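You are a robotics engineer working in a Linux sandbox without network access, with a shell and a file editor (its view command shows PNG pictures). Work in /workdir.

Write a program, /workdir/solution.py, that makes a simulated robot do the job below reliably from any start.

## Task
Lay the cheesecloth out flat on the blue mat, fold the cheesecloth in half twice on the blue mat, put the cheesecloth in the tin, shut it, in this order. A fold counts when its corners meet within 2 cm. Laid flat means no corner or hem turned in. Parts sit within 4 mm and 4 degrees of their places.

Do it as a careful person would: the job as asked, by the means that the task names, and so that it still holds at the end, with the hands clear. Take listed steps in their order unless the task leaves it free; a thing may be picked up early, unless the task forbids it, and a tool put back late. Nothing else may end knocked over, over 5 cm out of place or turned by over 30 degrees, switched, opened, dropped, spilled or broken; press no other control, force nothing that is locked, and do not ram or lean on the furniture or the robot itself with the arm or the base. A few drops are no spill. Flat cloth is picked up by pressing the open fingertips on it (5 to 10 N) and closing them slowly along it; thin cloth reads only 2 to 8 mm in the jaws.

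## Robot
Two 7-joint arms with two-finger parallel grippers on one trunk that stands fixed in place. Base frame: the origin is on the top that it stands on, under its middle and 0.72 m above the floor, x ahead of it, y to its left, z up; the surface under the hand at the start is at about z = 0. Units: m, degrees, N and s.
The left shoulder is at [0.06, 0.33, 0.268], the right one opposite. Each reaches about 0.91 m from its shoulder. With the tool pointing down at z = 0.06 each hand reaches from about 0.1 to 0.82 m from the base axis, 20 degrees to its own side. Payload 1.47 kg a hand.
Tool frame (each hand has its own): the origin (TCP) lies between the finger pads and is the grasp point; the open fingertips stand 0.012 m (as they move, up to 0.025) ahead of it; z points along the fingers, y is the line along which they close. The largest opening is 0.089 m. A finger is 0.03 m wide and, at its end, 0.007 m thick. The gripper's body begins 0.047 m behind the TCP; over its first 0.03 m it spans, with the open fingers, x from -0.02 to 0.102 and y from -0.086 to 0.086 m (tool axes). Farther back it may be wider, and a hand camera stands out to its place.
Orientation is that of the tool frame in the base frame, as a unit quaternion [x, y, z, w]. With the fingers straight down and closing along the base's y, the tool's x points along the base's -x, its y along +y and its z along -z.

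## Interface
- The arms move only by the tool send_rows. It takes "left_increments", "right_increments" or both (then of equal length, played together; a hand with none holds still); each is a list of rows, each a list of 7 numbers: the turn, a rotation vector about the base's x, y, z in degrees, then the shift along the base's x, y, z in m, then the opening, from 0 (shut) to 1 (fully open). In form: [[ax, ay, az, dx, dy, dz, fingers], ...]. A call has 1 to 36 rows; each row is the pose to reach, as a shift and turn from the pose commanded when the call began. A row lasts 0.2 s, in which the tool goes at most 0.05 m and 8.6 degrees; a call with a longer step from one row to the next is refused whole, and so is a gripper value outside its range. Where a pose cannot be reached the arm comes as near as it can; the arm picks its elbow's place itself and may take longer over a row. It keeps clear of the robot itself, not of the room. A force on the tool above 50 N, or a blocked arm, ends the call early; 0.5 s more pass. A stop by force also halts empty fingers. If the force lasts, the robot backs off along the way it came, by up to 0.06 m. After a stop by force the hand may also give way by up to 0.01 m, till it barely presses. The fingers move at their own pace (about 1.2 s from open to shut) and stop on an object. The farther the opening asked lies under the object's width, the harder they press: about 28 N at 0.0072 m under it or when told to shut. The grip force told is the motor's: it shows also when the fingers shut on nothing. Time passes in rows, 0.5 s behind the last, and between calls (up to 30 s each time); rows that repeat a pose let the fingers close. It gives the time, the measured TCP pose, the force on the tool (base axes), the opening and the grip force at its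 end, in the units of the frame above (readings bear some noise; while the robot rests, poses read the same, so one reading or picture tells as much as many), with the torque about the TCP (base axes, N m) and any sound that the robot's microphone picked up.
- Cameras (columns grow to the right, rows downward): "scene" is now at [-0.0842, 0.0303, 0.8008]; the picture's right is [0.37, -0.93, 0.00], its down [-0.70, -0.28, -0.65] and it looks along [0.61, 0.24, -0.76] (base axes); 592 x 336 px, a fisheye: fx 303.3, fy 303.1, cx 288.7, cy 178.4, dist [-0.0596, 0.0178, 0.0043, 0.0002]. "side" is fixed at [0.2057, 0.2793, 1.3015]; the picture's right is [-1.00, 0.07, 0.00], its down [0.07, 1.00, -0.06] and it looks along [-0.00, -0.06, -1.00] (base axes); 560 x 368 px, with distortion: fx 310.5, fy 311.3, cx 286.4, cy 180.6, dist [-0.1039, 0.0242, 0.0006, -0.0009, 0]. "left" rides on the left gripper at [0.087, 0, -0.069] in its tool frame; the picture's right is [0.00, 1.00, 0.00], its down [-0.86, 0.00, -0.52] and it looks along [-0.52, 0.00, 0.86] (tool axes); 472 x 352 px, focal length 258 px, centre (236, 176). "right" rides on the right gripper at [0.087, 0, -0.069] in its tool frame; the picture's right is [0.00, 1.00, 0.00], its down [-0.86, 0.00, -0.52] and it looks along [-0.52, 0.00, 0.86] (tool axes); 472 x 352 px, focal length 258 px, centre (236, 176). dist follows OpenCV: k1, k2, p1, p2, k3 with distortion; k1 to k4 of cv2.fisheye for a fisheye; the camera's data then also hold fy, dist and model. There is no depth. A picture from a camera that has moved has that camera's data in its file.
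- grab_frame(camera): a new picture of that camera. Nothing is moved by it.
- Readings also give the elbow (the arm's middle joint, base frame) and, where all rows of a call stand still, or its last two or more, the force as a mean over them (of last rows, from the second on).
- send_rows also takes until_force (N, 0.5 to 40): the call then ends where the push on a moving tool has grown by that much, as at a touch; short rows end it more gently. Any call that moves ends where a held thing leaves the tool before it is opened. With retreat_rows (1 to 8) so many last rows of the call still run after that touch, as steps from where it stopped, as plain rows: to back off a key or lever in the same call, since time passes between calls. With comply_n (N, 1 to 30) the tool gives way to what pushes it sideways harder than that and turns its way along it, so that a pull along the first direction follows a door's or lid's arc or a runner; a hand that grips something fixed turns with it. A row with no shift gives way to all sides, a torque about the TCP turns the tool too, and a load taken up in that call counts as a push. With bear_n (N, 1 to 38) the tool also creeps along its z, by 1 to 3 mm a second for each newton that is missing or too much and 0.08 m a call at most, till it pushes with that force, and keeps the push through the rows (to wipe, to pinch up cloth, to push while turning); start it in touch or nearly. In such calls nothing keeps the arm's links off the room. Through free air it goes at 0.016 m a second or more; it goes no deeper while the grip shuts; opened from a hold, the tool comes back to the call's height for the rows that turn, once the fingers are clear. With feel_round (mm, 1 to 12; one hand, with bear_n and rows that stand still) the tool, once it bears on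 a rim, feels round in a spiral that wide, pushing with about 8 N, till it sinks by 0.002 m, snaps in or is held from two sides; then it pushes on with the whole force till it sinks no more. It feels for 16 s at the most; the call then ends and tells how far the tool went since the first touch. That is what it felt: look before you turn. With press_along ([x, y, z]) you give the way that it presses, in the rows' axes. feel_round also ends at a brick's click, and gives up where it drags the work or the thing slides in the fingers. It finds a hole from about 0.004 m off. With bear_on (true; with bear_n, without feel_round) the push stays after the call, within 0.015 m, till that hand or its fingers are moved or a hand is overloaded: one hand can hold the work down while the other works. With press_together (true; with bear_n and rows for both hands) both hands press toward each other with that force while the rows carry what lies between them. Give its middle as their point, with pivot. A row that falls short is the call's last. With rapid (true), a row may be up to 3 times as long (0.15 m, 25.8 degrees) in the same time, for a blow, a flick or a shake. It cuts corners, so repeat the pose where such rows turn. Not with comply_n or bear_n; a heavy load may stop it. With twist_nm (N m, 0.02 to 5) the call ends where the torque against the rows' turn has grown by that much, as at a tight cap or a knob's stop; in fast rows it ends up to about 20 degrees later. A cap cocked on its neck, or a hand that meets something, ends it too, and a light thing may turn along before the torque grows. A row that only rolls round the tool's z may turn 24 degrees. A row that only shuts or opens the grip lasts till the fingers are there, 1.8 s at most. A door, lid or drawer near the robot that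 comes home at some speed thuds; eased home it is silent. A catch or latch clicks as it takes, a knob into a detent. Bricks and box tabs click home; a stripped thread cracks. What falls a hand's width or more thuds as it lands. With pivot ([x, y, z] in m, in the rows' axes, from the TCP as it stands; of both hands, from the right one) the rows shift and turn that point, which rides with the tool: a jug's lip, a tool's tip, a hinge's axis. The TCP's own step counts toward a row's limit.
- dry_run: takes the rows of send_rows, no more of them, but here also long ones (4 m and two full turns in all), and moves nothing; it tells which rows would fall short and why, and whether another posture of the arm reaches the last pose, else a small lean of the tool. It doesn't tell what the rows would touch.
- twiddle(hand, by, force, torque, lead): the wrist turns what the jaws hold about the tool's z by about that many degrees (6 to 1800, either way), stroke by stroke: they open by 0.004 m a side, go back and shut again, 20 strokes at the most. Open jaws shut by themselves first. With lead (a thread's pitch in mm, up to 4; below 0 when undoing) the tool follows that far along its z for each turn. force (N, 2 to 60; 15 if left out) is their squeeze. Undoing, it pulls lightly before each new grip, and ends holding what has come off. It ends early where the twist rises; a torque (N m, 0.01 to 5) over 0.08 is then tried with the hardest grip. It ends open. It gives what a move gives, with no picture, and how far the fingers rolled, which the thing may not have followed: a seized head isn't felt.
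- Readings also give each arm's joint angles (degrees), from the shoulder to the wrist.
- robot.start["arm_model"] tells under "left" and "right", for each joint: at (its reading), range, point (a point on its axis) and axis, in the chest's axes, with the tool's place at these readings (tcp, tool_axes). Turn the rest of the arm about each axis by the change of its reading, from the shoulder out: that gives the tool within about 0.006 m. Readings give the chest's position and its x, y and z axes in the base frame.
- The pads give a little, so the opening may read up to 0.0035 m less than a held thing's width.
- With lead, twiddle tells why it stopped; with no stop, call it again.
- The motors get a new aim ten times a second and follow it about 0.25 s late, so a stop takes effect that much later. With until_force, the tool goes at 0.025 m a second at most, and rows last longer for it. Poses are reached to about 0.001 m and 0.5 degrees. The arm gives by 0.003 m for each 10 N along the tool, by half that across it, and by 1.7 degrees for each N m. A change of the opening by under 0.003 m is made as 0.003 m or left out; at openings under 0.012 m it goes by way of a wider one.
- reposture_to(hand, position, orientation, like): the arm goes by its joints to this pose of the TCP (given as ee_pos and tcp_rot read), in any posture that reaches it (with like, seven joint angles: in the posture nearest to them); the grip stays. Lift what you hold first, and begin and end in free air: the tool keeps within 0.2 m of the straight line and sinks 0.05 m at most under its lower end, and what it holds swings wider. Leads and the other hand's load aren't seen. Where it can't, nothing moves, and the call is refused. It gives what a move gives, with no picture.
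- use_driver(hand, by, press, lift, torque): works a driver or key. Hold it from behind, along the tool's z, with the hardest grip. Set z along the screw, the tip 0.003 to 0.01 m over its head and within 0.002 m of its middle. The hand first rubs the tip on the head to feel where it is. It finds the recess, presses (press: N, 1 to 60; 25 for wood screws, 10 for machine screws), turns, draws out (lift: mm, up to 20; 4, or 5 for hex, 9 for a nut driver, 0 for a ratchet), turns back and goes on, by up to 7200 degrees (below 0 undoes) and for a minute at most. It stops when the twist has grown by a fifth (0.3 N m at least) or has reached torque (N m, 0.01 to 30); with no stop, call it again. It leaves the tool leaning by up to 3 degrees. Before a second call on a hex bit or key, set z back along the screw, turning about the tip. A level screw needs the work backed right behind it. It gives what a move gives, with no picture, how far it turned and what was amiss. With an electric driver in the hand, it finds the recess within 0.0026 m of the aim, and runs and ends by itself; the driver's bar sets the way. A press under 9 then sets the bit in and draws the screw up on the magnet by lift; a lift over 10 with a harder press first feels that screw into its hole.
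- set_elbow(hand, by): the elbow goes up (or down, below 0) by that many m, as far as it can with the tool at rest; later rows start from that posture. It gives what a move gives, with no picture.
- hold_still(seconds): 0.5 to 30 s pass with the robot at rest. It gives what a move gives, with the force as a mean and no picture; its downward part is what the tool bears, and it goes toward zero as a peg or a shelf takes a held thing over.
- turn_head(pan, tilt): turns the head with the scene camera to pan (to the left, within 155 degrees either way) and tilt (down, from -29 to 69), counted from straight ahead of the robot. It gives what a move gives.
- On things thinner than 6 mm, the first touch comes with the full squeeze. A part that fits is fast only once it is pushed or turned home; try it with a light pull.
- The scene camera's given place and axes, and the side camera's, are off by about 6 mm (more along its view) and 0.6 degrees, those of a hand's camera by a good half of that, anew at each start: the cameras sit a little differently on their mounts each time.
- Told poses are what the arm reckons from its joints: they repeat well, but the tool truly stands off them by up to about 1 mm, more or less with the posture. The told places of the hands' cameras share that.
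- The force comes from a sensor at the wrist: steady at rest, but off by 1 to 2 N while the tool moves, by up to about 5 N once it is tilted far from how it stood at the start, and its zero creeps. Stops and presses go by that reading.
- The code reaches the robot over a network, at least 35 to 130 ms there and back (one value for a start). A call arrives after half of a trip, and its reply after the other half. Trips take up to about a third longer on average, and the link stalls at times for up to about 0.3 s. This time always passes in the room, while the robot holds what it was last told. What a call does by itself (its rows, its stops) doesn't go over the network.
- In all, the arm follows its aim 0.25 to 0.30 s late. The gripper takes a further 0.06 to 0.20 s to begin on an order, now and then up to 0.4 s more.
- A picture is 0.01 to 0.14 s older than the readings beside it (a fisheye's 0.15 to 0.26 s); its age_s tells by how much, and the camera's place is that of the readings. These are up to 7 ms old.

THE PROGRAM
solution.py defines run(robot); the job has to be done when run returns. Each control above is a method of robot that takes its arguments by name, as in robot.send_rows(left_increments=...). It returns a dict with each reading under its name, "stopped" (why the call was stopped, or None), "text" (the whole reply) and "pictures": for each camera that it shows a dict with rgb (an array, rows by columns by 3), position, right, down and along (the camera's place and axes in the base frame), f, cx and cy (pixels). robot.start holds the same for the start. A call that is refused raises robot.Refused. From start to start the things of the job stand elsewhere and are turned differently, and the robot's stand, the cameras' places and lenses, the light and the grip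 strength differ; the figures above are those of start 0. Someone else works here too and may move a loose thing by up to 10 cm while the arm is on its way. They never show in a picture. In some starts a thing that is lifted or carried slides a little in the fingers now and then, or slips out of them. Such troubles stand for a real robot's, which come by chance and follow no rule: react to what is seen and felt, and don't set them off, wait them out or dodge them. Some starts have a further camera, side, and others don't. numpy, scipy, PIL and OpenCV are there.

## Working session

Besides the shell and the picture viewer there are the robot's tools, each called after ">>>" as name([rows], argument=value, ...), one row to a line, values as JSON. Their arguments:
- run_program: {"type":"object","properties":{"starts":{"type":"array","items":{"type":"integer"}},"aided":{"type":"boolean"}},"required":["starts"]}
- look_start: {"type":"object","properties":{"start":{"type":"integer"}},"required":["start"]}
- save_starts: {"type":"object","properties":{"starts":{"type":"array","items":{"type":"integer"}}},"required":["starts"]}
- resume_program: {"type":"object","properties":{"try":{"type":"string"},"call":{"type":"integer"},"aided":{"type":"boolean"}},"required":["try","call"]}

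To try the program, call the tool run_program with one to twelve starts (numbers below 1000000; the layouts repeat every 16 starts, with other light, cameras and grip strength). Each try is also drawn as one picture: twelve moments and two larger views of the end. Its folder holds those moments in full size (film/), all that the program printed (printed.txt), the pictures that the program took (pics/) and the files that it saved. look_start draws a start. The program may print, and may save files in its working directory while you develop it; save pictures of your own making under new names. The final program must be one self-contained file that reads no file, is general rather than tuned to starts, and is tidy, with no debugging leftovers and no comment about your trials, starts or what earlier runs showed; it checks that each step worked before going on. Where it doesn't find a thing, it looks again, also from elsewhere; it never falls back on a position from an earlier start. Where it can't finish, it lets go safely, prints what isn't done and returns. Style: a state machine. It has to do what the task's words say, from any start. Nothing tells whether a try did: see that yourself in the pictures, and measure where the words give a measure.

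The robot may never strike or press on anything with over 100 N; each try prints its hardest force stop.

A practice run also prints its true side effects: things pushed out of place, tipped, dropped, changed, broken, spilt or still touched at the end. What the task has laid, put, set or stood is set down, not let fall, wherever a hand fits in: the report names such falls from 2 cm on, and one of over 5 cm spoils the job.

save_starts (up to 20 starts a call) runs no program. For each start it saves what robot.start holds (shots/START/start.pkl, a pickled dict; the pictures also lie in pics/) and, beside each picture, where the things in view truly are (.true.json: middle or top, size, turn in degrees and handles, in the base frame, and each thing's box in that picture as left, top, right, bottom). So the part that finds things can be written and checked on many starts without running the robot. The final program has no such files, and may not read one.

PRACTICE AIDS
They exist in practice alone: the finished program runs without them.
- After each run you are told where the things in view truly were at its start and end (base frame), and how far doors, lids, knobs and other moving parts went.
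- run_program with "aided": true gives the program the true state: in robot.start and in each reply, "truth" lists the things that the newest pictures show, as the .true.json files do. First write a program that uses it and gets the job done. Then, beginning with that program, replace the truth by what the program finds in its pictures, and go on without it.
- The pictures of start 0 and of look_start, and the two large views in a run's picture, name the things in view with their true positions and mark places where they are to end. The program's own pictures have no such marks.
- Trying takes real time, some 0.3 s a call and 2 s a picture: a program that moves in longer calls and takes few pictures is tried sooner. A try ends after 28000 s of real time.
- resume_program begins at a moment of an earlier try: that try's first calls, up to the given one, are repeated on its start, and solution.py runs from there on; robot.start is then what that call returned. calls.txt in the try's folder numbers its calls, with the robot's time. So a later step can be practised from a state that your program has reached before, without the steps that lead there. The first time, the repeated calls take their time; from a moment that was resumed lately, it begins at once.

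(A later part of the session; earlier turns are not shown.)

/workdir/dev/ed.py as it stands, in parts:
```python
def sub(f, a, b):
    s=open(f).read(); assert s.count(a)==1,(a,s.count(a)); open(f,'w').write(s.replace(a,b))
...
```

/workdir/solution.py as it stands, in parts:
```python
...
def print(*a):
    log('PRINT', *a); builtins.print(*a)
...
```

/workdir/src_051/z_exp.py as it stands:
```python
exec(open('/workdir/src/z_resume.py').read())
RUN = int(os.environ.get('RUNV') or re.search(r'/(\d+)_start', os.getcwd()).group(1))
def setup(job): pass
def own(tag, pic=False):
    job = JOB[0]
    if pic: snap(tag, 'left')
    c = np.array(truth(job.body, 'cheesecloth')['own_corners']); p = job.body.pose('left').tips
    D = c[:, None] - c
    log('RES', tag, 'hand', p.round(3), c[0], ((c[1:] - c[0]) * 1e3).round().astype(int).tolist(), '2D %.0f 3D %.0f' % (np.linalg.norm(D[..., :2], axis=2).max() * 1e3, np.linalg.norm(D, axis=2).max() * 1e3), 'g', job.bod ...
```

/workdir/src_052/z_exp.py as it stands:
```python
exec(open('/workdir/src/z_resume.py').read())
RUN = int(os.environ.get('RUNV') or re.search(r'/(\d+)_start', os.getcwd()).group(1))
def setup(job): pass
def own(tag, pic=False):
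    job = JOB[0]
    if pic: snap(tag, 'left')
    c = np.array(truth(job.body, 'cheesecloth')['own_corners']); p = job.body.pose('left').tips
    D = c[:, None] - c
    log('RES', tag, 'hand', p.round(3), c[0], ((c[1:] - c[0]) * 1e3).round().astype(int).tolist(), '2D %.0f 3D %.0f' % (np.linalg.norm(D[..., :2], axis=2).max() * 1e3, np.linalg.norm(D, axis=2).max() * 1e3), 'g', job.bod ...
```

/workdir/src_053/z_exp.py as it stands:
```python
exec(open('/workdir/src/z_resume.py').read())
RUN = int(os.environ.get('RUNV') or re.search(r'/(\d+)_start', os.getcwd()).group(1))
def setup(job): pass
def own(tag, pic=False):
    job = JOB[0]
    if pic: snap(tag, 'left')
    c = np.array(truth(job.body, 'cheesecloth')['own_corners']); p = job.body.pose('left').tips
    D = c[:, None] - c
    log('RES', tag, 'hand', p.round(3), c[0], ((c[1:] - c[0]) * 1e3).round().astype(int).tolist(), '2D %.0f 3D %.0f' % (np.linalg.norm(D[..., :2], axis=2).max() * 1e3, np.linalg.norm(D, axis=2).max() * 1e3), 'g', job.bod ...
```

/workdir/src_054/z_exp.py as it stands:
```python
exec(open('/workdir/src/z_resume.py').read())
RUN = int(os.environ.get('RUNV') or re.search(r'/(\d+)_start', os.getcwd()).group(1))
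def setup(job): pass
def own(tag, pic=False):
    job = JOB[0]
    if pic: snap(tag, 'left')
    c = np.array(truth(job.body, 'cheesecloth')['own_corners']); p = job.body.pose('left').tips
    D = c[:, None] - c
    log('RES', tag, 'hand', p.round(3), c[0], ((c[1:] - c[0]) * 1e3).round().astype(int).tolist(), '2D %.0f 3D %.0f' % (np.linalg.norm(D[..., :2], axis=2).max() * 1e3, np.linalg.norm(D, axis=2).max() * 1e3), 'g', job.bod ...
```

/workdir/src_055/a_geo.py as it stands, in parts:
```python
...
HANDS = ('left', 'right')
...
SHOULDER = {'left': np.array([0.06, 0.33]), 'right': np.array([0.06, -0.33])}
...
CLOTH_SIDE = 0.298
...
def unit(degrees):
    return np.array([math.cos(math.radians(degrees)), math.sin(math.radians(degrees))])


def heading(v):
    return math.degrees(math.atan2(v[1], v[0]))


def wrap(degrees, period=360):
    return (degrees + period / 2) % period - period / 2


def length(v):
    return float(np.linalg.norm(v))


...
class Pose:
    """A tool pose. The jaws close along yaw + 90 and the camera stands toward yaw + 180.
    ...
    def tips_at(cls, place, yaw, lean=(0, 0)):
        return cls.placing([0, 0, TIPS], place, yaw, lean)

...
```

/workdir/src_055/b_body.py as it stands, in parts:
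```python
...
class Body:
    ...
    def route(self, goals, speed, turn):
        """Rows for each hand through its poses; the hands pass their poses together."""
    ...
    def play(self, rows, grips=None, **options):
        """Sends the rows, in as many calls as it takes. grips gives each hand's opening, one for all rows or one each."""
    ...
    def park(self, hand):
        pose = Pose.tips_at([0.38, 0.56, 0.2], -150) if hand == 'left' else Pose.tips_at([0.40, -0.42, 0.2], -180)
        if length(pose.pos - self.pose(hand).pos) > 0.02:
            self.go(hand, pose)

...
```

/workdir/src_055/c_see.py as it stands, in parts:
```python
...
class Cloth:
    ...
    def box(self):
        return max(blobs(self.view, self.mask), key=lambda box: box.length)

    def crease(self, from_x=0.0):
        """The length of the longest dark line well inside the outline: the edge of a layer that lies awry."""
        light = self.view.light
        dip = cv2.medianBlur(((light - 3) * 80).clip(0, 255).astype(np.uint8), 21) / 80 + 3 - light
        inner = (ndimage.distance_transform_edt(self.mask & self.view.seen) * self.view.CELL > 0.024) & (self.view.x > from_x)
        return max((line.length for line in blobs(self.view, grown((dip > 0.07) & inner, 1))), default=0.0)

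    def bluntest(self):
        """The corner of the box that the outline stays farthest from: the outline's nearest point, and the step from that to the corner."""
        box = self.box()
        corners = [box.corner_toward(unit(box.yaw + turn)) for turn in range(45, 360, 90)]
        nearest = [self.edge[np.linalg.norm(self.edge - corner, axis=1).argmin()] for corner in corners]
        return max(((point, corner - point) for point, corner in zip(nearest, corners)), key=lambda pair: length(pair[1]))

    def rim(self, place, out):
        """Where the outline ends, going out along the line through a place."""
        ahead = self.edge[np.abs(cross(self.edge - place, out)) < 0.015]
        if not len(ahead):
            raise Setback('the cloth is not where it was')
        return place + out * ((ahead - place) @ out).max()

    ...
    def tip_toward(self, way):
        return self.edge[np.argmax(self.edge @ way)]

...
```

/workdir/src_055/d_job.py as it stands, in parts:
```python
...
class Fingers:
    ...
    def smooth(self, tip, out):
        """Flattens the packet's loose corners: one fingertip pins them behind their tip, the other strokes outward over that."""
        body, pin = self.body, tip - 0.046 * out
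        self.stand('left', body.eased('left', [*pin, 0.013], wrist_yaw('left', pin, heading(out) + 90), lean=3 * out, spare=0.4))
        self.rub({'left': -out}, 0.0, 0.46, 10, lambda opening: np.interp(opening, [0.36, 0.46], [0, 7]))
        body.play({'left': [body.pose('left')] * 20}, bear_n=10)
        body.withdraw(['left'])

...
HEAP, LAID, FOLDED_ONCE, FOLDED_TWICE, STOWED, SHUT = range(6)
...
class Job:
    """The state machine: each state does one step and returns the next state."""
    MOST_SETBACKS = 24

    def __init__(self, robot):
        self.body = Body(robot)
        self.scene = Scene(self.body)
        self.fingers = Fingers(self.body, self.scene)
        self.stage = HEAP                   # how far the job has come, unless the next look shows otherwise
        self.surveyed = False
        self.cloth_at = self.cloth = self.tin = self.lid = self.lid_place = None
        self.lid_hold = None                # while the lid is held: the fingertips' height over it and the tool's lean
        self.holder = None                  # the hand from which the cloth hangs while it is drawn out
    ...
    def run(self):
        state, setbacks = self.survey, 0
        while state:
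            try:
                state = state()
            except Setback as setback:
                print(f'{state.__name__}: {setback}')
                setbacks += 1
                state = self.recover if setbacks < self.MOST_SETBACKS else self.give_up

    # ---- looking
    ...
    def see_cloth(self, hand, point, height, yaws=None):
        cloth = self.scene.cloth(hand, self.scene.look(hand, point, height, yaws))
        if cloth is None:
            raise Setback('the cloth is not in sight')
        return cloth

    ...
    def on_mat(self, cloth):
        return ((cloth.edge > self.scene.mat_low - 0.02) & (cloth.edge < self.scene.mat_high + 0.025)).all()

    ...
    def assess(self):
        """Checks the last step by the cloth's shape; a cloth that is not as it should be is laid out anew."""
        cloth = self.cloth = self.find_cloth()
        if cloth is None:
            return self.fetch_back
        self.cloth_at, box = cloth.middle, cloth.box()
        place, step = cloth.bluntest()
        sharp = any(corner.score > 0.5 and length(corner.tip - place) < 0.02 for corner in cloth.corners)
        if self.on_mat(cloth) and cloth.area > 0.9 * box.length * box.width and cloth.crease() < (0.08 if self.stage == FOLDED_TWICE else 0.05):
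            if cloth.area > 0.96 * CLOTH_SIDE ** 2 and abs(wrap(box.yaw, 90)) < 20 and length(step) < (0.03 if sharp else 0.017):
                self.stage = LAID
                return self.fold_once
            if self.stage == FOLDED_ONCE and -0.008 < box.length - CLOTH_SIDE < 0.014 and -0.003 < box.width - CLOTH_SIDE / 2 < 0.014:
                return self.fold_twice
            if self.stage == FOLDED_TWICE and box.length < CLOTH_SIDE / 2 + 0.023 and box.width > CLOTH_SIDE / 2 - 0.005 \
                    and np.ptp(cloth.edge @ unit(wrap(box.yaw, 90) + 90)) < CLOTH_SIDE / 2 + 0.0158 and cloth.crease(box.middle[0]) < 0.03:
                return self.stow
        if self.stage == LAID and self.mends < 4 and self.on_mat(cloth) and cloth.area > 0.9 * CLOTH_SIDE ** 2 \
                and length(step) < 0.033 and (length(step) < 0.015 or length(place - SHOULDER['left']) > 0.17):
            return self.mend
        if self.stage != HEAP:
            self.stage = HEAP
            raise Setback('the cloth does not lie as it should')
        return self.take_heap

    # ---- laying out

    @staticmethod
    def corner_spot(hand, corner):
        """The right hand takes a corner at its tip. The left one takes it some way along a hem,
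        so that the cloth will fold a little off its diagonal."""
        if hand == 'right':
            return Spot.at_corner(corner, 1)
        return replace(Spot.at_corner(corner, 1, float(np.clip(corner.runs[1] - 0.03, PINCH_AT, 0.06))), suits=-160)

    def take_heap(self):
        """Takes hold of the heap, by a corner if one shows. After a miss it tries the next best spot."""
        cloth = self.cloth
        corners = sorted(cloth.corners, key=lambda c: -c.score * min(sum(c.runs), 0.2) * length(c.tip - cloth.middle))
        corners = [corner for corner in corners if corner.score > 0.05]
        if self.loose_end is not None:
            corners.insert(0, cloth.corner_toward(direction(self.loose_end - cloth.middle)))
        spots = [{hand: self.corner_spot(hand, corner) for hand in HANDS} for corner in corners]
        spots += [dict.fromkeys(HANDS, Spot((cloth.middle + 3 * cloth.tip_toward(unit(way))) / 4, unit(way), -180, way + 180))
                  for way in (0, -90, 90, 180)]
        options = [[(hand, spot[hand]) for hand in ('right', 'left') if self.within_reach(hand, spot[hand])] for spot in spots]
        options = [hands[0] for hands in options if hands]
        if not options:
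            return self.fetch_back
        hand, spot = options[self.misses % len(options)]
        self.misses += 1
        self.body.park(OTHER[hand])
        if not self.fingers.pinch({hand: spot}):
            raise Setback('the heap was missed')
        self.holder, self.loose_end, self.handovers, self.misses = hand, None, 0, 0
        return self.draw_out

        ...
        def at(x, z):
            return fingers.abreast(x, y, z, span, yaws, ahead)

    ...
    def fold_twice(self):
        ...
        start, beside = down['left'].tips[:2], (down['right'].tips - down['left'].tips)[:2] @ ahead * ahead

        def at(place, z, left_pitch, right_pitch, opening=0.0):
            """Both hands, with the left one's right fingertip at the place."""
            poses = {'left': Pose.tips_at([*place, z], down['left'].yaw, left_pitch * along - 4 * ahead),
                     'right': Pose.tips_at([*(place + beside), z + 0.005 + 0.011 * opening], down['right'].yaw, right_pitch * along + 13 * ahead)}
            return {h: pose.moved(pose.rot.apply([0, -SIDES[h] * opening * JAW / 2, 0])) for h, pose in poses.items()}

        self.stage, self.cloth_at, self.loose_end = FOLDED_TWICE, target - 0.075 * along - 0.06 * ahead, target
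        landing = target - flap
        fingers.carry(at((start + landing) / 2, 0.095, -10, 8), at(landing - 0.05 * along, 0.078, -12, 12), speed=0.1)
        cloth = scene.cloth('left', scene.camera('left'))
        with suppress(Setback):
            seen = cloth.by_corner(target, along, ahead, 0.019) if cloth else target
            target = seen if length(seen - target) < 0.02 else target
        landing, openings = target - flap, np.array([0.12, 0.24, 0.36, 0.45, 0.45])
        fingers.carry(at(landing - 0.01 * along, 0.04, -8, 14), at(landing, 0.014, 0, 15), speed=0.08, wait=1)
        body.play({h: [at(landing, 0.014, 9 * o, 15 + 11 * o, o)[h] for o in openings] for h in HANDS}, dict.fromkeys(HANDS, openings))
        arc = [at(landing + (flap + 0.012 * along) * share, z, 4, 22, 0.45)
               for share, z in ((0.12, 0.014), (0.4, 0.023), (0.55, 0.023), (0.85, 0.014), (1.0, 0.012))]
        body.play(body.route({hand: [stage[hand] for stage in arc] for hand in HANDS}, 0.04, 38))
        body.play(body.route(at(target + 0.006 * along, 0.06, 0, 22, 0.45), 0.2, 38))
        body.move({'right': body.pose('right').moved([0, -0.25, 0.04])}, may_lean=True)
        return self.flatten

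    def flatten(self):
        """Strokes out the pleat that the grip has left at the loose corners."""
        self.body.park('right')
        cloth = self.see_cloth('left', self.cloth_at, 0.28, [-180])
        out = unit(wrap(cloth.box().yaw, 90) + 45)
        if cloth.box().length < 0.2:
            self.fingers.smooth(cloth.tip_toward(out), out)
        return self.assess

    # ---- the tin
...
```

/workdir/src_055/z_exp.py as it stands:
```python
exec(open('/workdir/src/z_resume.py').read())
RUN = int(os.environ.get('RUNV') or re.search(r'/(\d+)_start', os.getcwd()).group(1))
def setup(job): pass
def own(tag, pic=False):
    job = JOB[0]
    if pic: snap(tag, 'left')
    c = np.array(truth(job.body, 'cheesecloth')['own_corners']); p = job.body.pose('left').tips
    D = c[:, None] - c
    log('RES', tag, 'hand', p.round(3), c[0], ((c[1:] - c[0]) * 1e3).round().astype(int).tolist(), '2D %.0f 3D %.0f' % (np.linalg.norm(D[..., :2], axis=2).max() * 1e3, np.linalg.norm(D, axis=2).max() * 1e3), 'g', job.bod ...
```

View /workdir/pics/m.png

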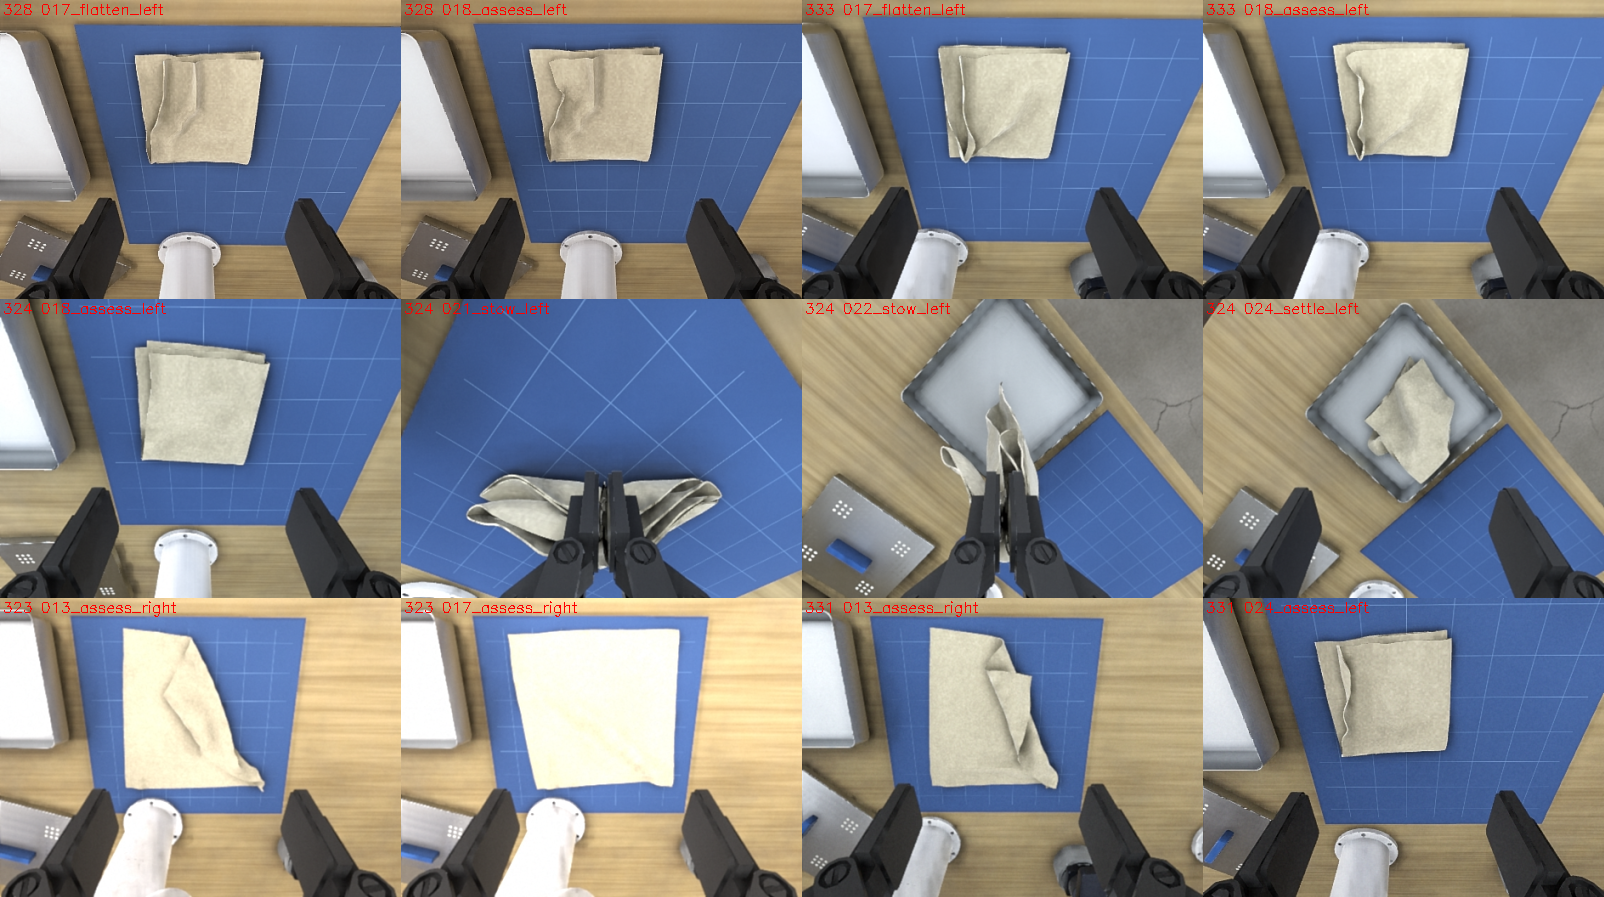

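```bash
cd /workdir/dev; cat > e56.py <<'E'
from ed import *
sub(D,'''        def at(place, z, left_pitch, right_pitch, opening=0.0):
            """Both hands, with the left one's right fingertip at the place."""
            poses = {'left': Pose.tips_at([*place, z], down['left'].yaw, left_pitch * along - 4 * ahead),
''','''        def at(place, z, left_pitch, right_pitch, opening=0.0, left_rise=0.0):
            """Both hands, with the left one's right fingertip at the place."""
            poses = {'left': Pose.tips_at([*place, z + left_rise], down['left'].yaw, left_pitch * along - 4 * ahead),
''')
sub(D,'''        arc = [at(landing + (flap + 0.012 * along) * share, z, 4, 22, 0.45)
               for share, z in ((0.12, 0.014), (0.4, 0.023), (0.55, 0.023), (0.85, 0.014), (1.0, 0.012))]
        body.play(body.route({hand: [stage[hand] for stage in arc] for hand in HANDS}, 0.04, 38))
''','''        sweep = [at(landing + (flap + 0.012 * along) * share, 0.012, 4, 22, 0.45, rise)      # unrolls the end that the jaws held
                 for share, rise in ((0.12, 0.002), (0.38, 0.006), (0.5, 0.006), (0.75, 0.0), (1.0, 0.0))]
        body.play(body.route({hand: [stage[hand] for stage in sweep] for hand in HANDS}, 0.04, 38))
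''')
sub(D,'''        self.stage, self.cloth_at, self.loose_end = FOLDED_TWICE, target - 0.075 * along - 0.06 * ahead, target
''','''        self.stage, self.cloth_at, self.loose_end, self.mends = FOLDED_TWICE, target - 0.075 * along - 0.06 * ahead, target, 0
''')
sub(D,'''        """Strokes out the pleat that the grip has left at the loose corners."""
        self.body.park('right')
        cloth = self.see_cloth('left', self.cloth_at, 0.28, [-180])
        out = unit(wrap(cloth.box().yaw, 90) + 45)
        if cloth.box().length < 0.2:
            self.fingers.smooth(cloth.tip_toward(out), out)
        return self.assess
''','''        """Strokes out the pleat that the grip has left at the loose corners. Called again, it strokes down the hem beside them."""
        self.body.park('right')
        cloth = self.see_cloth('left', self.cloth_at, 0.28, [-180])
        box, self.mends = cloth.box(), self.mends + 1
        ahead = unit(wrap(box.yaw, 90))
        out = unit(heading(ahead) + (45 if self.mends == 1 else 90))
        if box.length < 0.2:
            tip = cloth.tip_toward(out) if self.mends == 1 else cloth.rim(box.middle + 0.035 * (3.5 - self.mends) * ahead, out) - 0.005 * out
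            self.fingers.smooth(tip, out)
        return self.assess
''')
s=open(D).read()
a=s.index("        self.cloth_at, box = cloth.middle, cloth.box()\n        place, step"); b=s.index("        if self.stage != HEAP:\n            self.stage = HEAP")
s=s[:a]+'''        self.cloth_at, box = cloth.middle, cloth.box()
        if self.on_mat(cloth):
            for verdict in (self.if_laid, self.if_strip, self.if_packet):
                state = verdict(cloth, box, cloth.area > 0.9 * box.length * box.width)
                if state:
                    return state
'''+s[b:]
s=s.replace('''        return self.take_heap

    # ---- laying out
''','''        return self.take_heap

    def if_laid(self, cloth, box, filled):
        """The next state for a cloth that lies flat, or nearly so."""
        place, step = cloth.bluntest()
        sharp = any(corner.score > 0.5 and length(corner.tip - place) < 0.02 for corner in cloth.corners)
        if filled and cloth.area > 0.96 * CLOTH_SIDE ** 2 and abs(wrap(box.yaw, 90)) < 20 \\
                and length(step) < (0.03 if sharp else 0.017) and cloth.crease() < 0.05:
            self.stage = LAID
            return self.fold_once
        if self.stage == LAID and self.mends < 4 and cloth.area > 0.9 * CLOTH_SIDE ** 2 \\
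                and length(step) < 0.033 and (length(step) < 0.015 or length(place - SHOULDER['left']) > 0.17):
            return self.mend
        return None

    def if_strip(self, cloth, box, filled):
        """The next state for a cloth whose halves cover each other."""
        if self.stage == FOLDED_ONCE and filled and -0.008 < box.length - CLOTH_SIDE < 0.014 \\
                and -0.003 < box.width - CLOTH_SIDE / 2 < 0.014 and cloth.crease() < 0.05:
            return self.fold_twice
        return None

    def if_packet(self, cloth, box, filled):
        """The next state for a cloth whose quarters cover each other, or would if no hem stood up."""
        over_fold = np.ptp(cloth.edge @ unit(wrap(box.yaw, 90) + 90)) - CLOTH_SIDE / 2
        if self.stage != FOLDED_TWICE or over_fold > 0.0158 or box.length > CLOTH_SIDE / 2 + 0.023 or box.width < CLOTH_SIDE / 2 - 0.005:
            return None
        if filled and cloth.crease() < 0.08 and cloth.crease(box.middle[0]) < 0.03:
            return self.stow
        return self.flatten if self.mends < 4 else None

    # ---- laying out
''')
open(D,'w').write(s)
E
python3 e56.py; cd ..; sed -n '/def assess/,/# ---- laying out/p' src/d_job.py; sh build.sh x26; timeout 200 python3 dev/mock.py 1 | tail -3; python3 -m pyflakes --version
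```

```text
    def assess(self):
        """Checks the last step by the cloth's shape; a cloth that is not as it should be is laid out anew."""
        cloth = self.cloth = self.find_cloth()
        if cloth is None:
            return self.fetch_back
        self.cloth_at, box = cloth.middle, cloth.box()
        if self.on_mat(cloth):
            for verdict in (self.if_laid, self.if_strip, self.if_packet):
                state = verdict(cloth, box, cloth.area > 0.9 * box.length * box.width)
                if state:
                    return state
        if self.stage != HEAP:
            self.stage = HEAP
            raise Setback('the cloth does not lie as it should')
        return self.take_heap

    def if_laid(self, cloth, box, filled):
        """The next state for a cloth that lies flat, or nearly so."""
        place, step = cloth.bluntest()
        sharp = any(corner.score > 0.5 and length(corner.tip - place) < 0.02 for corner in cloth.corners)
        if filled and cloth.area > 0.96 * CLOTH_SIDE ** 2 and abs(wrap(box.yaw, 90)) < 20 \
                and length(step) < (0.03 if sharp else 0.017) and cloth.crease() < 0.05:
            self.stage = LAID
            return self.fold_once
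        if self.stage == LAID and self.mends < 4 and cloth.area > 0.9 * CLOTH_SIDE ** 2 \
                and length(step) < 0.033 and (length(step) < 0.015 or length(place - SHOULDER['left']) > 0.17):
            return self.mend
        return None

    def if_strip(self, cloth, box, filled):
        """The next state for a cloth whose halves cover each other."""
        if self.stage == FOLDED_ONCE and filled and -0.008 < box.length - CLOTH_SIDE < 0.014 \
                and -0.003 < box.width - CLOTH_SIDE / 2 < 0.014 and cloth.crease() < 0.05:
            return self.fold_twice
        return None

    def if_packet(self, cloth, box, filled):
        """The next state for a cloth whose quarters cover each other, or would if no hem stood up."""
        over_fold = np.ptp(cloth.edge @ unit(wrap(box.yaw, 90) + 90)) - CLOTH_SIDE / 2
        if self.stage != FOLDED_TWICE or over_fold > 0.0158 or box.length > CLOTH_SIDE / 2 + 0.023 or box.width < CLOTH_SIDE / 2 - 0.005:
            return None
        if filled and cloth.crease() < 0.08 and cloth.crease(box.middle[0]) < 0.03:
            return self.stow
        return self.flatten if self.mends < 4 else None

    # ---- laying out
The cloth lies folded in the shut tin.
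['check_shut'] 10
python3.13: No module named pyflakes
```

```bash
cd /workdir/dev; cat > e57.py <<'E'
from ed import *
sub(D,'''    MOST_SETBACKS = 24
''','''    MOST_SETBACKS = 24
    LAST_RESTART = 700                      # s; later than this the cloth is not laid out anew
''')
sub(D,'''            except Setback as setback:
                print(f'{state.__name__}: {setback}')
                setbacks += 1
                state = self.recover if setbacks < self.MOST_SETBACKS else self.give_up
''','''            except (Setback, ValueError, IndexError) as setback:       # the latter two: an outline that makes no sense
                print(f'{state.__name__} at {self.body.now["time"]:.0f} s: {setback}')
                setbacks += 1
                late = self.stage == HEAP and self.body.now['time'] > self.LAST_RESTART
                state = self.give_up if late or setbacks >= self.MOST_SETBACKS else self.recover
''')
E
python3 e57.py; cd ..; sh build.sh x26; timeout 200 python3 dev/mock.py 13 | tail -3; cat > final.sh <<'E'
cat src/a_geo.py src/b_body.py src/c_see.py src/d_job.py > solution.py
python3 -c "import ast;ast.parse(open('solution.py').read())"; wc -l solution.py; grep -nE "truth|open\(|pickle|exec\(" solution.py
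E
sh final.sh; cp -r src src_056
```

```text
The cloth lies folded in the shut tin.
['check_shut'] 9
1644 solution.py
```

```bash
cd /workdir && wc -l solution.py && ls runs | tail -5 && python3 -c "import ast;ast.parse(open('solution.py').read())" && grep -n "truth\|open(\|LAST_RESTART\|MOST_SETBACKS" solution.py | head
```

```text
1644 solution.py
055_start330
055_start331
055_start332
055_start333
055_start334
1089:    MOST_SETBACKS = 24
1090:    LAST_RESTART = 700                      # s; later than this the cloth is not laid out anew
1112:                late = self.stage == HEAP and self.body.now['time'] > self.LAST_RESTART
1113:                state = self.give_up if late or setbacks >= self.MOST_SETBACKS else self.recover
```

>>> run_program(starts=[1008,1009,1010,1011,1012,1013,1014,1015,1016,1017,1018,1019])

```text
start 1008: the program ran to its end; ended at 728 s after 322 calls; force stops 0; side effects: none; picture: runs/056_start1008/film.png
truly, at the start (base frame, m): cheesecloth middle [0.357, -0.159, 0.017], its own corners [[0.275, -0.187, 0.003], [0.284, -0.099, 0.001], [0.316, -0.063, 0.001], [0.497, -0.163, 0.002]], 32% lying open; blue mat top [0.325, 0.2, 0.003], turned 90.0 degrees; tin top [0.402, 0.54, 0.004], turned 90.0 degrees; tin lid middle [0.073, 0.624, 0.02], turned 43.0 degrees
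truly, at the end (base frame, m): cheesecloth middle [0.36, 0.175, 0.005], its own corners [[0.491, 0.336, 0.01], [0.504, 0.054, 0.014], [0.225, 0.015, 0.006], [0.216, 0.288, 0.004]], 98% lying open; blue mat top [0.325, 0.2, 0.003], turned 90.0 degrees; tin top [0.402, 0.54, 0.004], turned 90.0 degrees; tin lid middle [0.073, 0.624, 0.02], turned 43.0 degrees; tin middle [0.402, 0.54, 0.025], turned 90.0 degrees
check_stowed at 267 s: the packet does not lie folded in the tin
assess at 437 s: the cloth does not lie as it should
assess at 533 s: the cloth does not lie as it should
assess at 620 s: the cloth does not lie as it should
assess at 728 s: the cloth does not lie as it should
Not done: lay the cloth out flat, fold it once, fold it again, put it in the tin, shut the tin

start 1009: the program ran to its end; ended at 793 s after 360 calls; force stops 0; side effects: none; picture: runs/056_start1009/film.png
truly, at the start (base frame, m): cheesecloth middle [0.208, -0.137, 0.018], its own corners [[0.127, -0.19, 0.001], [0.116, -0.099, 0.001], [0.158, -0.024, 0.002], [0.363, -0.167, 0.001]], 37% lying open; blue mat top [0.225, 0.25, 0.003], turned 90.0 degrees; tin top [0.302, 0.59, 0.004], turned 90.0 degrees; tin lid middle [0.008, 0.719, 0.02], turned -37.0 degrees; tin middle [0.302, 0.59, 0.025], turned 90.0 degrees
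truly, at the end (base frame, m): cheesecloth middle [0.27, 0.302, 0.005], its own corners [[0.404, 0.456, 0.014], [0.396, 0.188, 0.023], [0.127, 0.148, 0.008], [0.118, 0.437, 0.007]], 97% lying open; blue mat top [0.225, 0.25, 0.003], turned 90.0 degrees; tin top [0.302, 0.59, 0.004], turned 90.0 degrees; tin lid middle [0.008, 0.719, 0.02], turned -37.0 degrees
assess at 224 s: the cloth does not lie as it should
take_trailing_corner at 458 s: no two opposite corners were found
assess at 599 s: the cloth does not lie as it should
assess at 696 s: the cloth does not lie as it should
assess at 792 s: the cloth does not lie as it should
Not done: lay the cloth out flat, fold it once, fold it again, put it in the tin, shut the tin

start 1010: the program ran to its end; ended at 306 s after 163 calls; force stops 0; side effects: none; picture: runs/056_start1010/film.png
truly, at the start (base frame, m): cheesecloth middle [0.231, -0.187, 0.016], its own corners [[0.134, -0.193, 0.004], [0.153, -0.105, 0.001], [0.207, -0.071, 0.001], [0.358, -0.258, 0.002]], 36% lying open; blue mat top [0.275, 0.25, 0.003], turned 90.0 degrees; tin top [0.352, 0.59, 0.004], turned 90.0 degrees; tin lid middle [0.025, 0.634, 0.02], turned 78.0 degrees; tin middle [0.352, 0.59, 0.025], turned 90.0 degrees
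truly, at the end (base frame, m): cheesecloth middle [0.348, 0.59, 0.013], its own corners [[0.413, 0.653, 0.005], [0.422, 0.65, 0.005], [0.421, 0.663, 0.007], [0.418, 0.651, 0.01]], 25% lying open; blue mat top [0.275, 0.25, 0.003], turned 90.0 degrees; tin top [0.352, 0.59, 0.004], turned 90.0 degrees; tin lid middle [0.351, 0.591, 0.058], turned 90.0 degrees; tin middle [0.352, 0.59, 0.025], turned 90.0 degrees
shut at 276 s: stopped in row 4 (left hand): the held thing left the tool; the commanded pose is now the measured one
The cloth lies folded in the shut tin.

start 1011: the program ran to its end; ended at 300 s after 148 calls; force stops 0; side effects: none; picture: runs/056_start1011/film.png
truly, at the start (base frame, m): cheesecloth middle [0.307, -0.122, 0.019], its own corners [[0.234, -0.184, 0.001], [0.236, -0.085, 0.001], [0.239, -0.028, 0.008], [0.46, -0.141, 0.002]], 37% lying open; blue mat top [0.275, 0.25, 0.003], turned 90.0 degrees; tin top [0.352, 0.59, 0.004], turned 90.0 degrees; tin lid middle [0.002, 0.628, 0.02], turned 73.0 degrees; tin middle [0.352, 0.59, 0.025], turned 90.0 degrees
truly, at the end (base frame, m): cheesecloth middle [0.348, 0.578, 0.013], its own corners [[0.43, 0.612, 0.005], [0.426, 0.626, 0.005], [0.429, 0.646, 0.007], [0.426, 0.633, 0.009]], 27% lying open; blue mat top [0.275, 0.25, 0.003], turned 90.0 degrees; tin top [0.352, 0.59, 0.004], turned 90.0 degrees; tin lid middle [0.352, 0.589, 0.058], turned 90.0 degrees; tin middle [0.352, 0.59, 0.025], turned 90.0 degrees
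The cloth lies folded in the shut tin.

start 1012: the program ran to its end; ended at 318 s after 163 calls; force stops 0; side effects: none; picture: runs/056_start1012/film.png
truly, at the start (base frame, m): cheesecloth middle [0.307, -0.13, 0.018], its own corners [[0.217, -0.14, 0.001], [0.213, -0.053, 0.001], [0.297, -0.02, 0.001], [0.443, -0.204, 0.001]], 36% lying open; blue mat top [0.325, 0.25, 0.003], turned 90.0 degrees; tin top [0.402, 0.59, 0.004], turned 90.0 degrees; tin lid middle [-0.012, 0.582, 0.02], turned 94.0 degrees; tin middle [0.402, 0.59, 0.025], turned 90.0 degrees
truly, at the end (base frame, m): cheesecloth middle [0.4, 0.591, 0.01], its own corners [[0.474, 0.649, 0.005], [0.471, 0.656, 0.005], [0.47, 0.668, 0.01], [0.47, 0.656, 0.018]], 26% lying open; blue mat top [0.325, 0.25, 0.003], turned 90.0 degrees; tin top [0.402, 0.59, 0.004], turned 90.0 degrees; tin lid middle [0.4, 0.59, 0.058], turned 90.0 degrees; tin middle [0.402, 0.59, 0.025], turned 90.0 degrees
take_lid at 286 s: the handle was missed
The cloth lies folded in the shut tin.

start 1013: the program ran to its end; ended at 976 s after 658 calls; force stops 0; side effects: none; picture: runs/056_start1013/film.png
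truly, at the start (base frame, m): cheesecloth middle [0.374, -0.121, 0.015], its own corners [[0.289, -0.143, 0.009], [0.271, -0.061, 0.001], [0.341, -0.014, 0.001], [0.516, -0.134, 0.012]], 34% lying open; blue mat top [0.325, 0.25, 0.003], turned 90.0 degrees; tin top [0.402, 0.59, 0.004], turned 90.0 degrees; tin lid middle [0.088, 0.622, 0.02], turned 164.0 degrees
truly, at the end (base frame, m): cheesecloth middle [0.366, 0.505, 0.022], its own corners [[0.414, 0.661, 0.006], [0.223, 0.523, 0.001], [0.389, 0.346, 0.004], [0.326, 0.452, 0.01]], 47% lying open; blue mat top [0.325, 0.25, 0.003], turned 90.0 degrees; tin top [0.402, 0.59, 0.004], turned 90.0 degrees; tin lid middle [0.088, 0.622, 0.02], turned 164.0 degrees; tin middle [0.402, 0.59, 0.025], turned 90.0 degrees
assess at 243 s: the cloth does not lie as it should
settle at 490 s: the tin is not in sight
check_stowed at 520 s: the tin is not in sight
check_stowed at 539 s: the tin is not in sight
check_stowed at 558 s: the tin is not in sight
check_stowed at 579 s: the tin is not in sight
check_stowed at 601 s: the tin is not in sight
check_stowed at 622 s: the tin is not in sight
check_stowed at 644 s: the tin is not in sight
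check_stowed at 663 s: the tin is not in sight
check_stowed at 686 s: the tin is not in sight
check_stowed at 706 s: the tin is not in sight
check_stowed at 728 s: the tin is not in sight
check_stowed at 752 s: the tin is not in sight
check_stowed at 774 s: the tin is not in sight
check_stowed at 803 s: the tin is not in sight
check_stowed at 823 s: the tin is not in sight
check_stowed at 847 s: the tin is not in sight
check_stowed at 872 s: the tin is not in sight
check_stowed at 893 s: the tin is not in sight
check_stowed at 914 s: the tin is not in sight
check_stowed at 934 s: the tin is not in sight
check_stowed at 955 s: the tin is not in sight
check_stowed at 976 s: the tin is not in sight
Not done: shut the tin

start 1014: the program ran to its end; ended at 306 s after 161 calls; force stops 0; side effects: none; picture: runs/056_start1014/film.png
truly, at the start (base frame, m): cheesecloth middle [0.391, -0.155, 0.019], its own corners [[0.297, -0.158, 0.002], [0.332, -0.068, 0.001], [0.385, -0.034, 0.001], [0.516, -0.242, 0.001]], 36% lying open; blue mat top [0.325, 0.2, 0.003], turned 90.0 degrees; tin top [0.402, 0.54, 0.004], turned 90.0 degrees; tin lid middle [0.097, 0.535, 0.02], turned 104.0 degrees
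truly, at the end (base frame, m): cheesecloth middle [0.4, 0.539, 0.014], its own corners [[0.455, 0.612, 0.005], [0.469, 0.605, 0.005], [0.467, 0.613, 0.009], [0.466, 0.598, 0.009]], 24% lying open; blue mat top [0.325, 0.2, 0.003], turned 90.0 degrees; tin top [0.402, 0.54, 0.004], turned 90.0 degrees; tin lid middle [0.402, 0.54, 0.058], turned 90.0 degrees; tin middle [0.402, 0.54, 0.025], turned 90.0 degrees
take_lid at 281 s: the handle was missed
The cloth lies folded in the shut tin.

start 1015: the program ran to its end; ended at 294 s after 149 calls; force stops 0; side effects: none; picture: runs/056_start1015/film.png
truly, at the start (base frame, m): cheesecloth middle [0.321, -0.179, 0.015], its own corners [[0.231, -0.191, 0.003], [0.227, -0.106, 0.001], [0.303, -0.061, 0.001], [0.462, -0.235, 0.001]], 35% lying open; blue mat top [0.275, 0.25, 0.003], turned 90.0 degrees; tin top [0.352, 0.59, 0.004], turned 90.0 degrees; tin lid middle [0.025, 0.585, 0.02], turned 125.0 degrees; tin middle [0.352, 0.59, 0.025], turned 90.0 degrees
truly, at the end (base frame, m): cheesecloth middle [0.342, 0.586, 0.009], its own corners [[0.398, 0.657, 0.005], [0.406, 0.654, 0.005], [0.409, 0.666, 0.01], [0.412, 0.653, 0.01]], 26% lying open; blue mat top [0.275, 0.25, 0.003], turned 90.0 degrees; tin top [0.352, 0.59, 0.004], turned 90.0 degrees; tin lid middle [0.352, 0.59, 0.058], turned 90.0 degrees; tin middle [0.352, 0.59, 0.025], turned 90.0 degrees
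The cloth lies folded in the shut tin.

start 1016: the program ran to its end; ended at 322 s after 168 calls; force stops 0; side effects: none; picture: runs/056_start1016/film.png
truly, at the start (base frame, m): cheesecloth middle [0.25, -0.138, 0.018], its own corners [[0.164, -0.156, 0.007], [0.151, -0.079, 0.001], [0.219, -0.029, 0.001], [0.396, -0.193, 0.001]], 36% lying open; blue mat top [0.275, 0.25, 0.003], turned 90.0 degrees; tin top [0.352, 0.59, 0.004], turned 90.0 degrees; tin lid middle [0.004, 0.611, 0.02], turned -128.0 degrees; tin middle [0.352, 0.59, 0.025], turned 90.0 degrees
truly, at the end (base frame, m): cheesecloth middle [0.345, 0.59, 0.01], its own corners [[0.408, 0.661, 0.005], [0.41, 0.659, 0.006], [0.412, 0.671, 0.008], [0.396, 0.659, 0.018]], 26% lying open; blue mat top [0.275, 0.25, 0.003], turned 90.0 degrees; tin top [0.352, 0.59, 0.004], turned 90.0 degrees; tin lid middle [0.352, 0.591, 0.058], turned -89.0 degrees; tin middle [0.352, 0.59, 0.025], turned 90.0 degrees
shut at 285 s: the lid does not go down over the rim
The cloth lies folded in the shut tin.

start 1017: the program ran to its end; ended at 384 s after 198 calls; force stops 0; side effects: none; picture: runs/056_start1017/film.png
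truly, at the start (base frame, m): cheesecloth middle [0.343, -0.253, 0.016], its own corners [[0.255, -0.277, 0.005], [0.249, -0.187, 0.001], [0.302, -0.149, 0.001], [0.474, -0.271, 0.004]], 32% lying open; blue mat top [0.325, 0.2, 0.003], turned 90.0 degrees; tin top [0.402, 0.54, 0.004], turned 90.0 degrees; tin lid middle [0.083, 0.559, 0.02], turned -63.0 degrees
truly, at the end (base frame, m): cheesecloth middle [0.401, 0.538, 0.009], its own corners [[0.469, 0.606, 0.005], [0.469, 0.607, 0.007], [0.473, 0.613, 0.009], [0.475, 0.593, 0.012]], 27% lying open; blue mat top [0.325, 0.2, 0.003], turned 90.0 degrees; tin top [0.402, 0.54, 0.004], turned 90.0 degrees; tin lid middle [0.403, 0.541, 0.058], turned -90.0 degrees; tin middle [0.402, 0.54, 0.025], turned 90.0 degrees
shut at 328 s: the lid does not go down over the rim
shut at 354 s: stopped in row 5 (left hand): the held thing left the tool; the commanded pose is now the measured one
The cloth lies folded in the shut tin.

start 1018: the program ran to its end; ended at 284 s after 144 calls; force stops 0; side effects: none; picture: runs/056_start1018/film.png
truly, at the start (base frame, m): cheesecloth middle [0.292, -0.133, 0.017], its own corners [[0.2, -0.157, 0.004], [0.229, -0.065, 0.001], [0.253, -0.032, 0.001], [0.439, -0.182, 0.002]], 38% lying open; blue mat top [0.325, 0.2, 0.003], turned 90.0 degrees; tin top [0.402, 0.54, 0.004], turned 90.0 degrees; tin lid middle [0.108, 0.567, 0.02], turned 120.0 degrees
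truly, at the end (base frame, m): cheesecloth middle [0.401, 0.539, 0.008], its own corners [[0.467, 0.61, 0.005], [0.47, 0.614, 0.006], [0.476, 0.612, 0.008], [0.474, 0.595, 0.014]], 27% lying open; blue mat top [0.325, 0.2, 0.003], turned 90.0 degrees; tin top [0.402, 0.54, 0.004], turned 90.0 degrees; tin lid middle [0.403, 0.54, 0.058], turned 90.0 degrees; tin middle [0.402, 0.54, 0.025], turned 90.0 degrees
The cloth lies folded in the shut tin.

start 1019: the program ran to its end; ended at 519 s after 244 calls; force stops 0; side effects: none; picture: runs/056_start1019/film.png
truly, at the start (base frame, m): cheesecloth middle [0.279, -0.228, 0.017], its own corners [[0.194, -0.245, 0.01], [0.187, -0.164, 0.001], [0.253, -0.112, 0.001], [0.379, -0.243, 0.001]], 28% lying open; blue mat top [0.325, 0.2, 0.003], turned 90.0 degrees; tin top [0.402, 0.54, 0.004], turned 90.0 degrees; tin lid middle [0.105, 0.593, 0.02], turned 138.0 degrees
truly, at the end (base frame, m): cheesecloth middle [0.409, 0.54, 0.015], its own corners [[0.474, 0.608, 0.006], [0.474, 0.605, 0.005], [0.471, 0.592, 0.005], [0.459, 0.587, 0.008]], 24% lying open; blue mat top [0.325, 0.2, 0.003], turned 90.0 degrees; tin top [0.402, 0.54, 0.004], turned 90.0 degrees; tin lid middle [0.403, 0.539, 0.058], turned 90.0 degrees; tin middle [0.402, 0.54, 0.025], turned 90.0 degrees
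assess at 190 s: the cloth does not lie as it should
The cloth lies folded in the shut tin.
```

```bash
cd /workdir && cp solution.py solution_056.py && for s in 1008 1009 1013 1019; do echo == $s; cat runs/056_start$s/printed.txt | head -8; ls runs/056_start$s/pics | wc -l; done; ls runs/056_start1008; ls runs/056_start1008/pics | head -30
```

```text
== 1008
check_stowed at 267 s: the packet does not lie folded in the tin
assess at 437 s: the cloth does not lie as it should
assess at 533 s: the cloth does not lie as it should
assess at 620 s: the cloth does not lie as it should
assess at 728 s: the cloth does not lie as it should
Not done: lay the cloth out flat, fold it once, fold it again, put it in the tin, shut the tin
110
== 1009
assess at 224 s: the cloth does not lie as it should
take_trailing_corner at 458 s: no two opposite corners were found
assess at 599 s: the cloth does not lie as it should
assess at 696 s: the cloth does not lie as it should
assess at 792 s: the cloth does not lie as it should
Not done: lay the cloth out flat, fold it once, fold it again, put it in the tin, shut the tin
102
== 1013
assess at 243 s: the cloth does not lie as it should
settle at 490 s: the tin is not in sight
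check_stowed at 520 s: the tin is not in sight
check_stowed at 539 s: the tin is not in sight
check_stowed at 558 s: the tin is not in sight
check_stowed at 579 s: the tin is not in sight
check_stowed at 601 s: the tin is not in sight
check_stowed at 622 s: the tin is not in sight
512
== 1019
assess at 190 s: the cloth does not lie as it should
The cloth lies folded in the shut tin.
88
calls.txt
film
film.png
pics
printed.txt
solution.py
000_left.json
000_left.png
000_right.json
000_right.png
000_scene.json
000_scene.png
000_side.json
000_side.png
004_right.json
004_right.png
006_right.json
006_right.png
009_right.json
009_right.png
011_right.json
011_right.png
015_left.json
015_left.png
018_left.json
018_left.png
020_left.json
020_left.png
023_left.json
023_left.png
027_right.json
027_right.png
040_left.json
040_left.png
056_left.json
056_left.png
```

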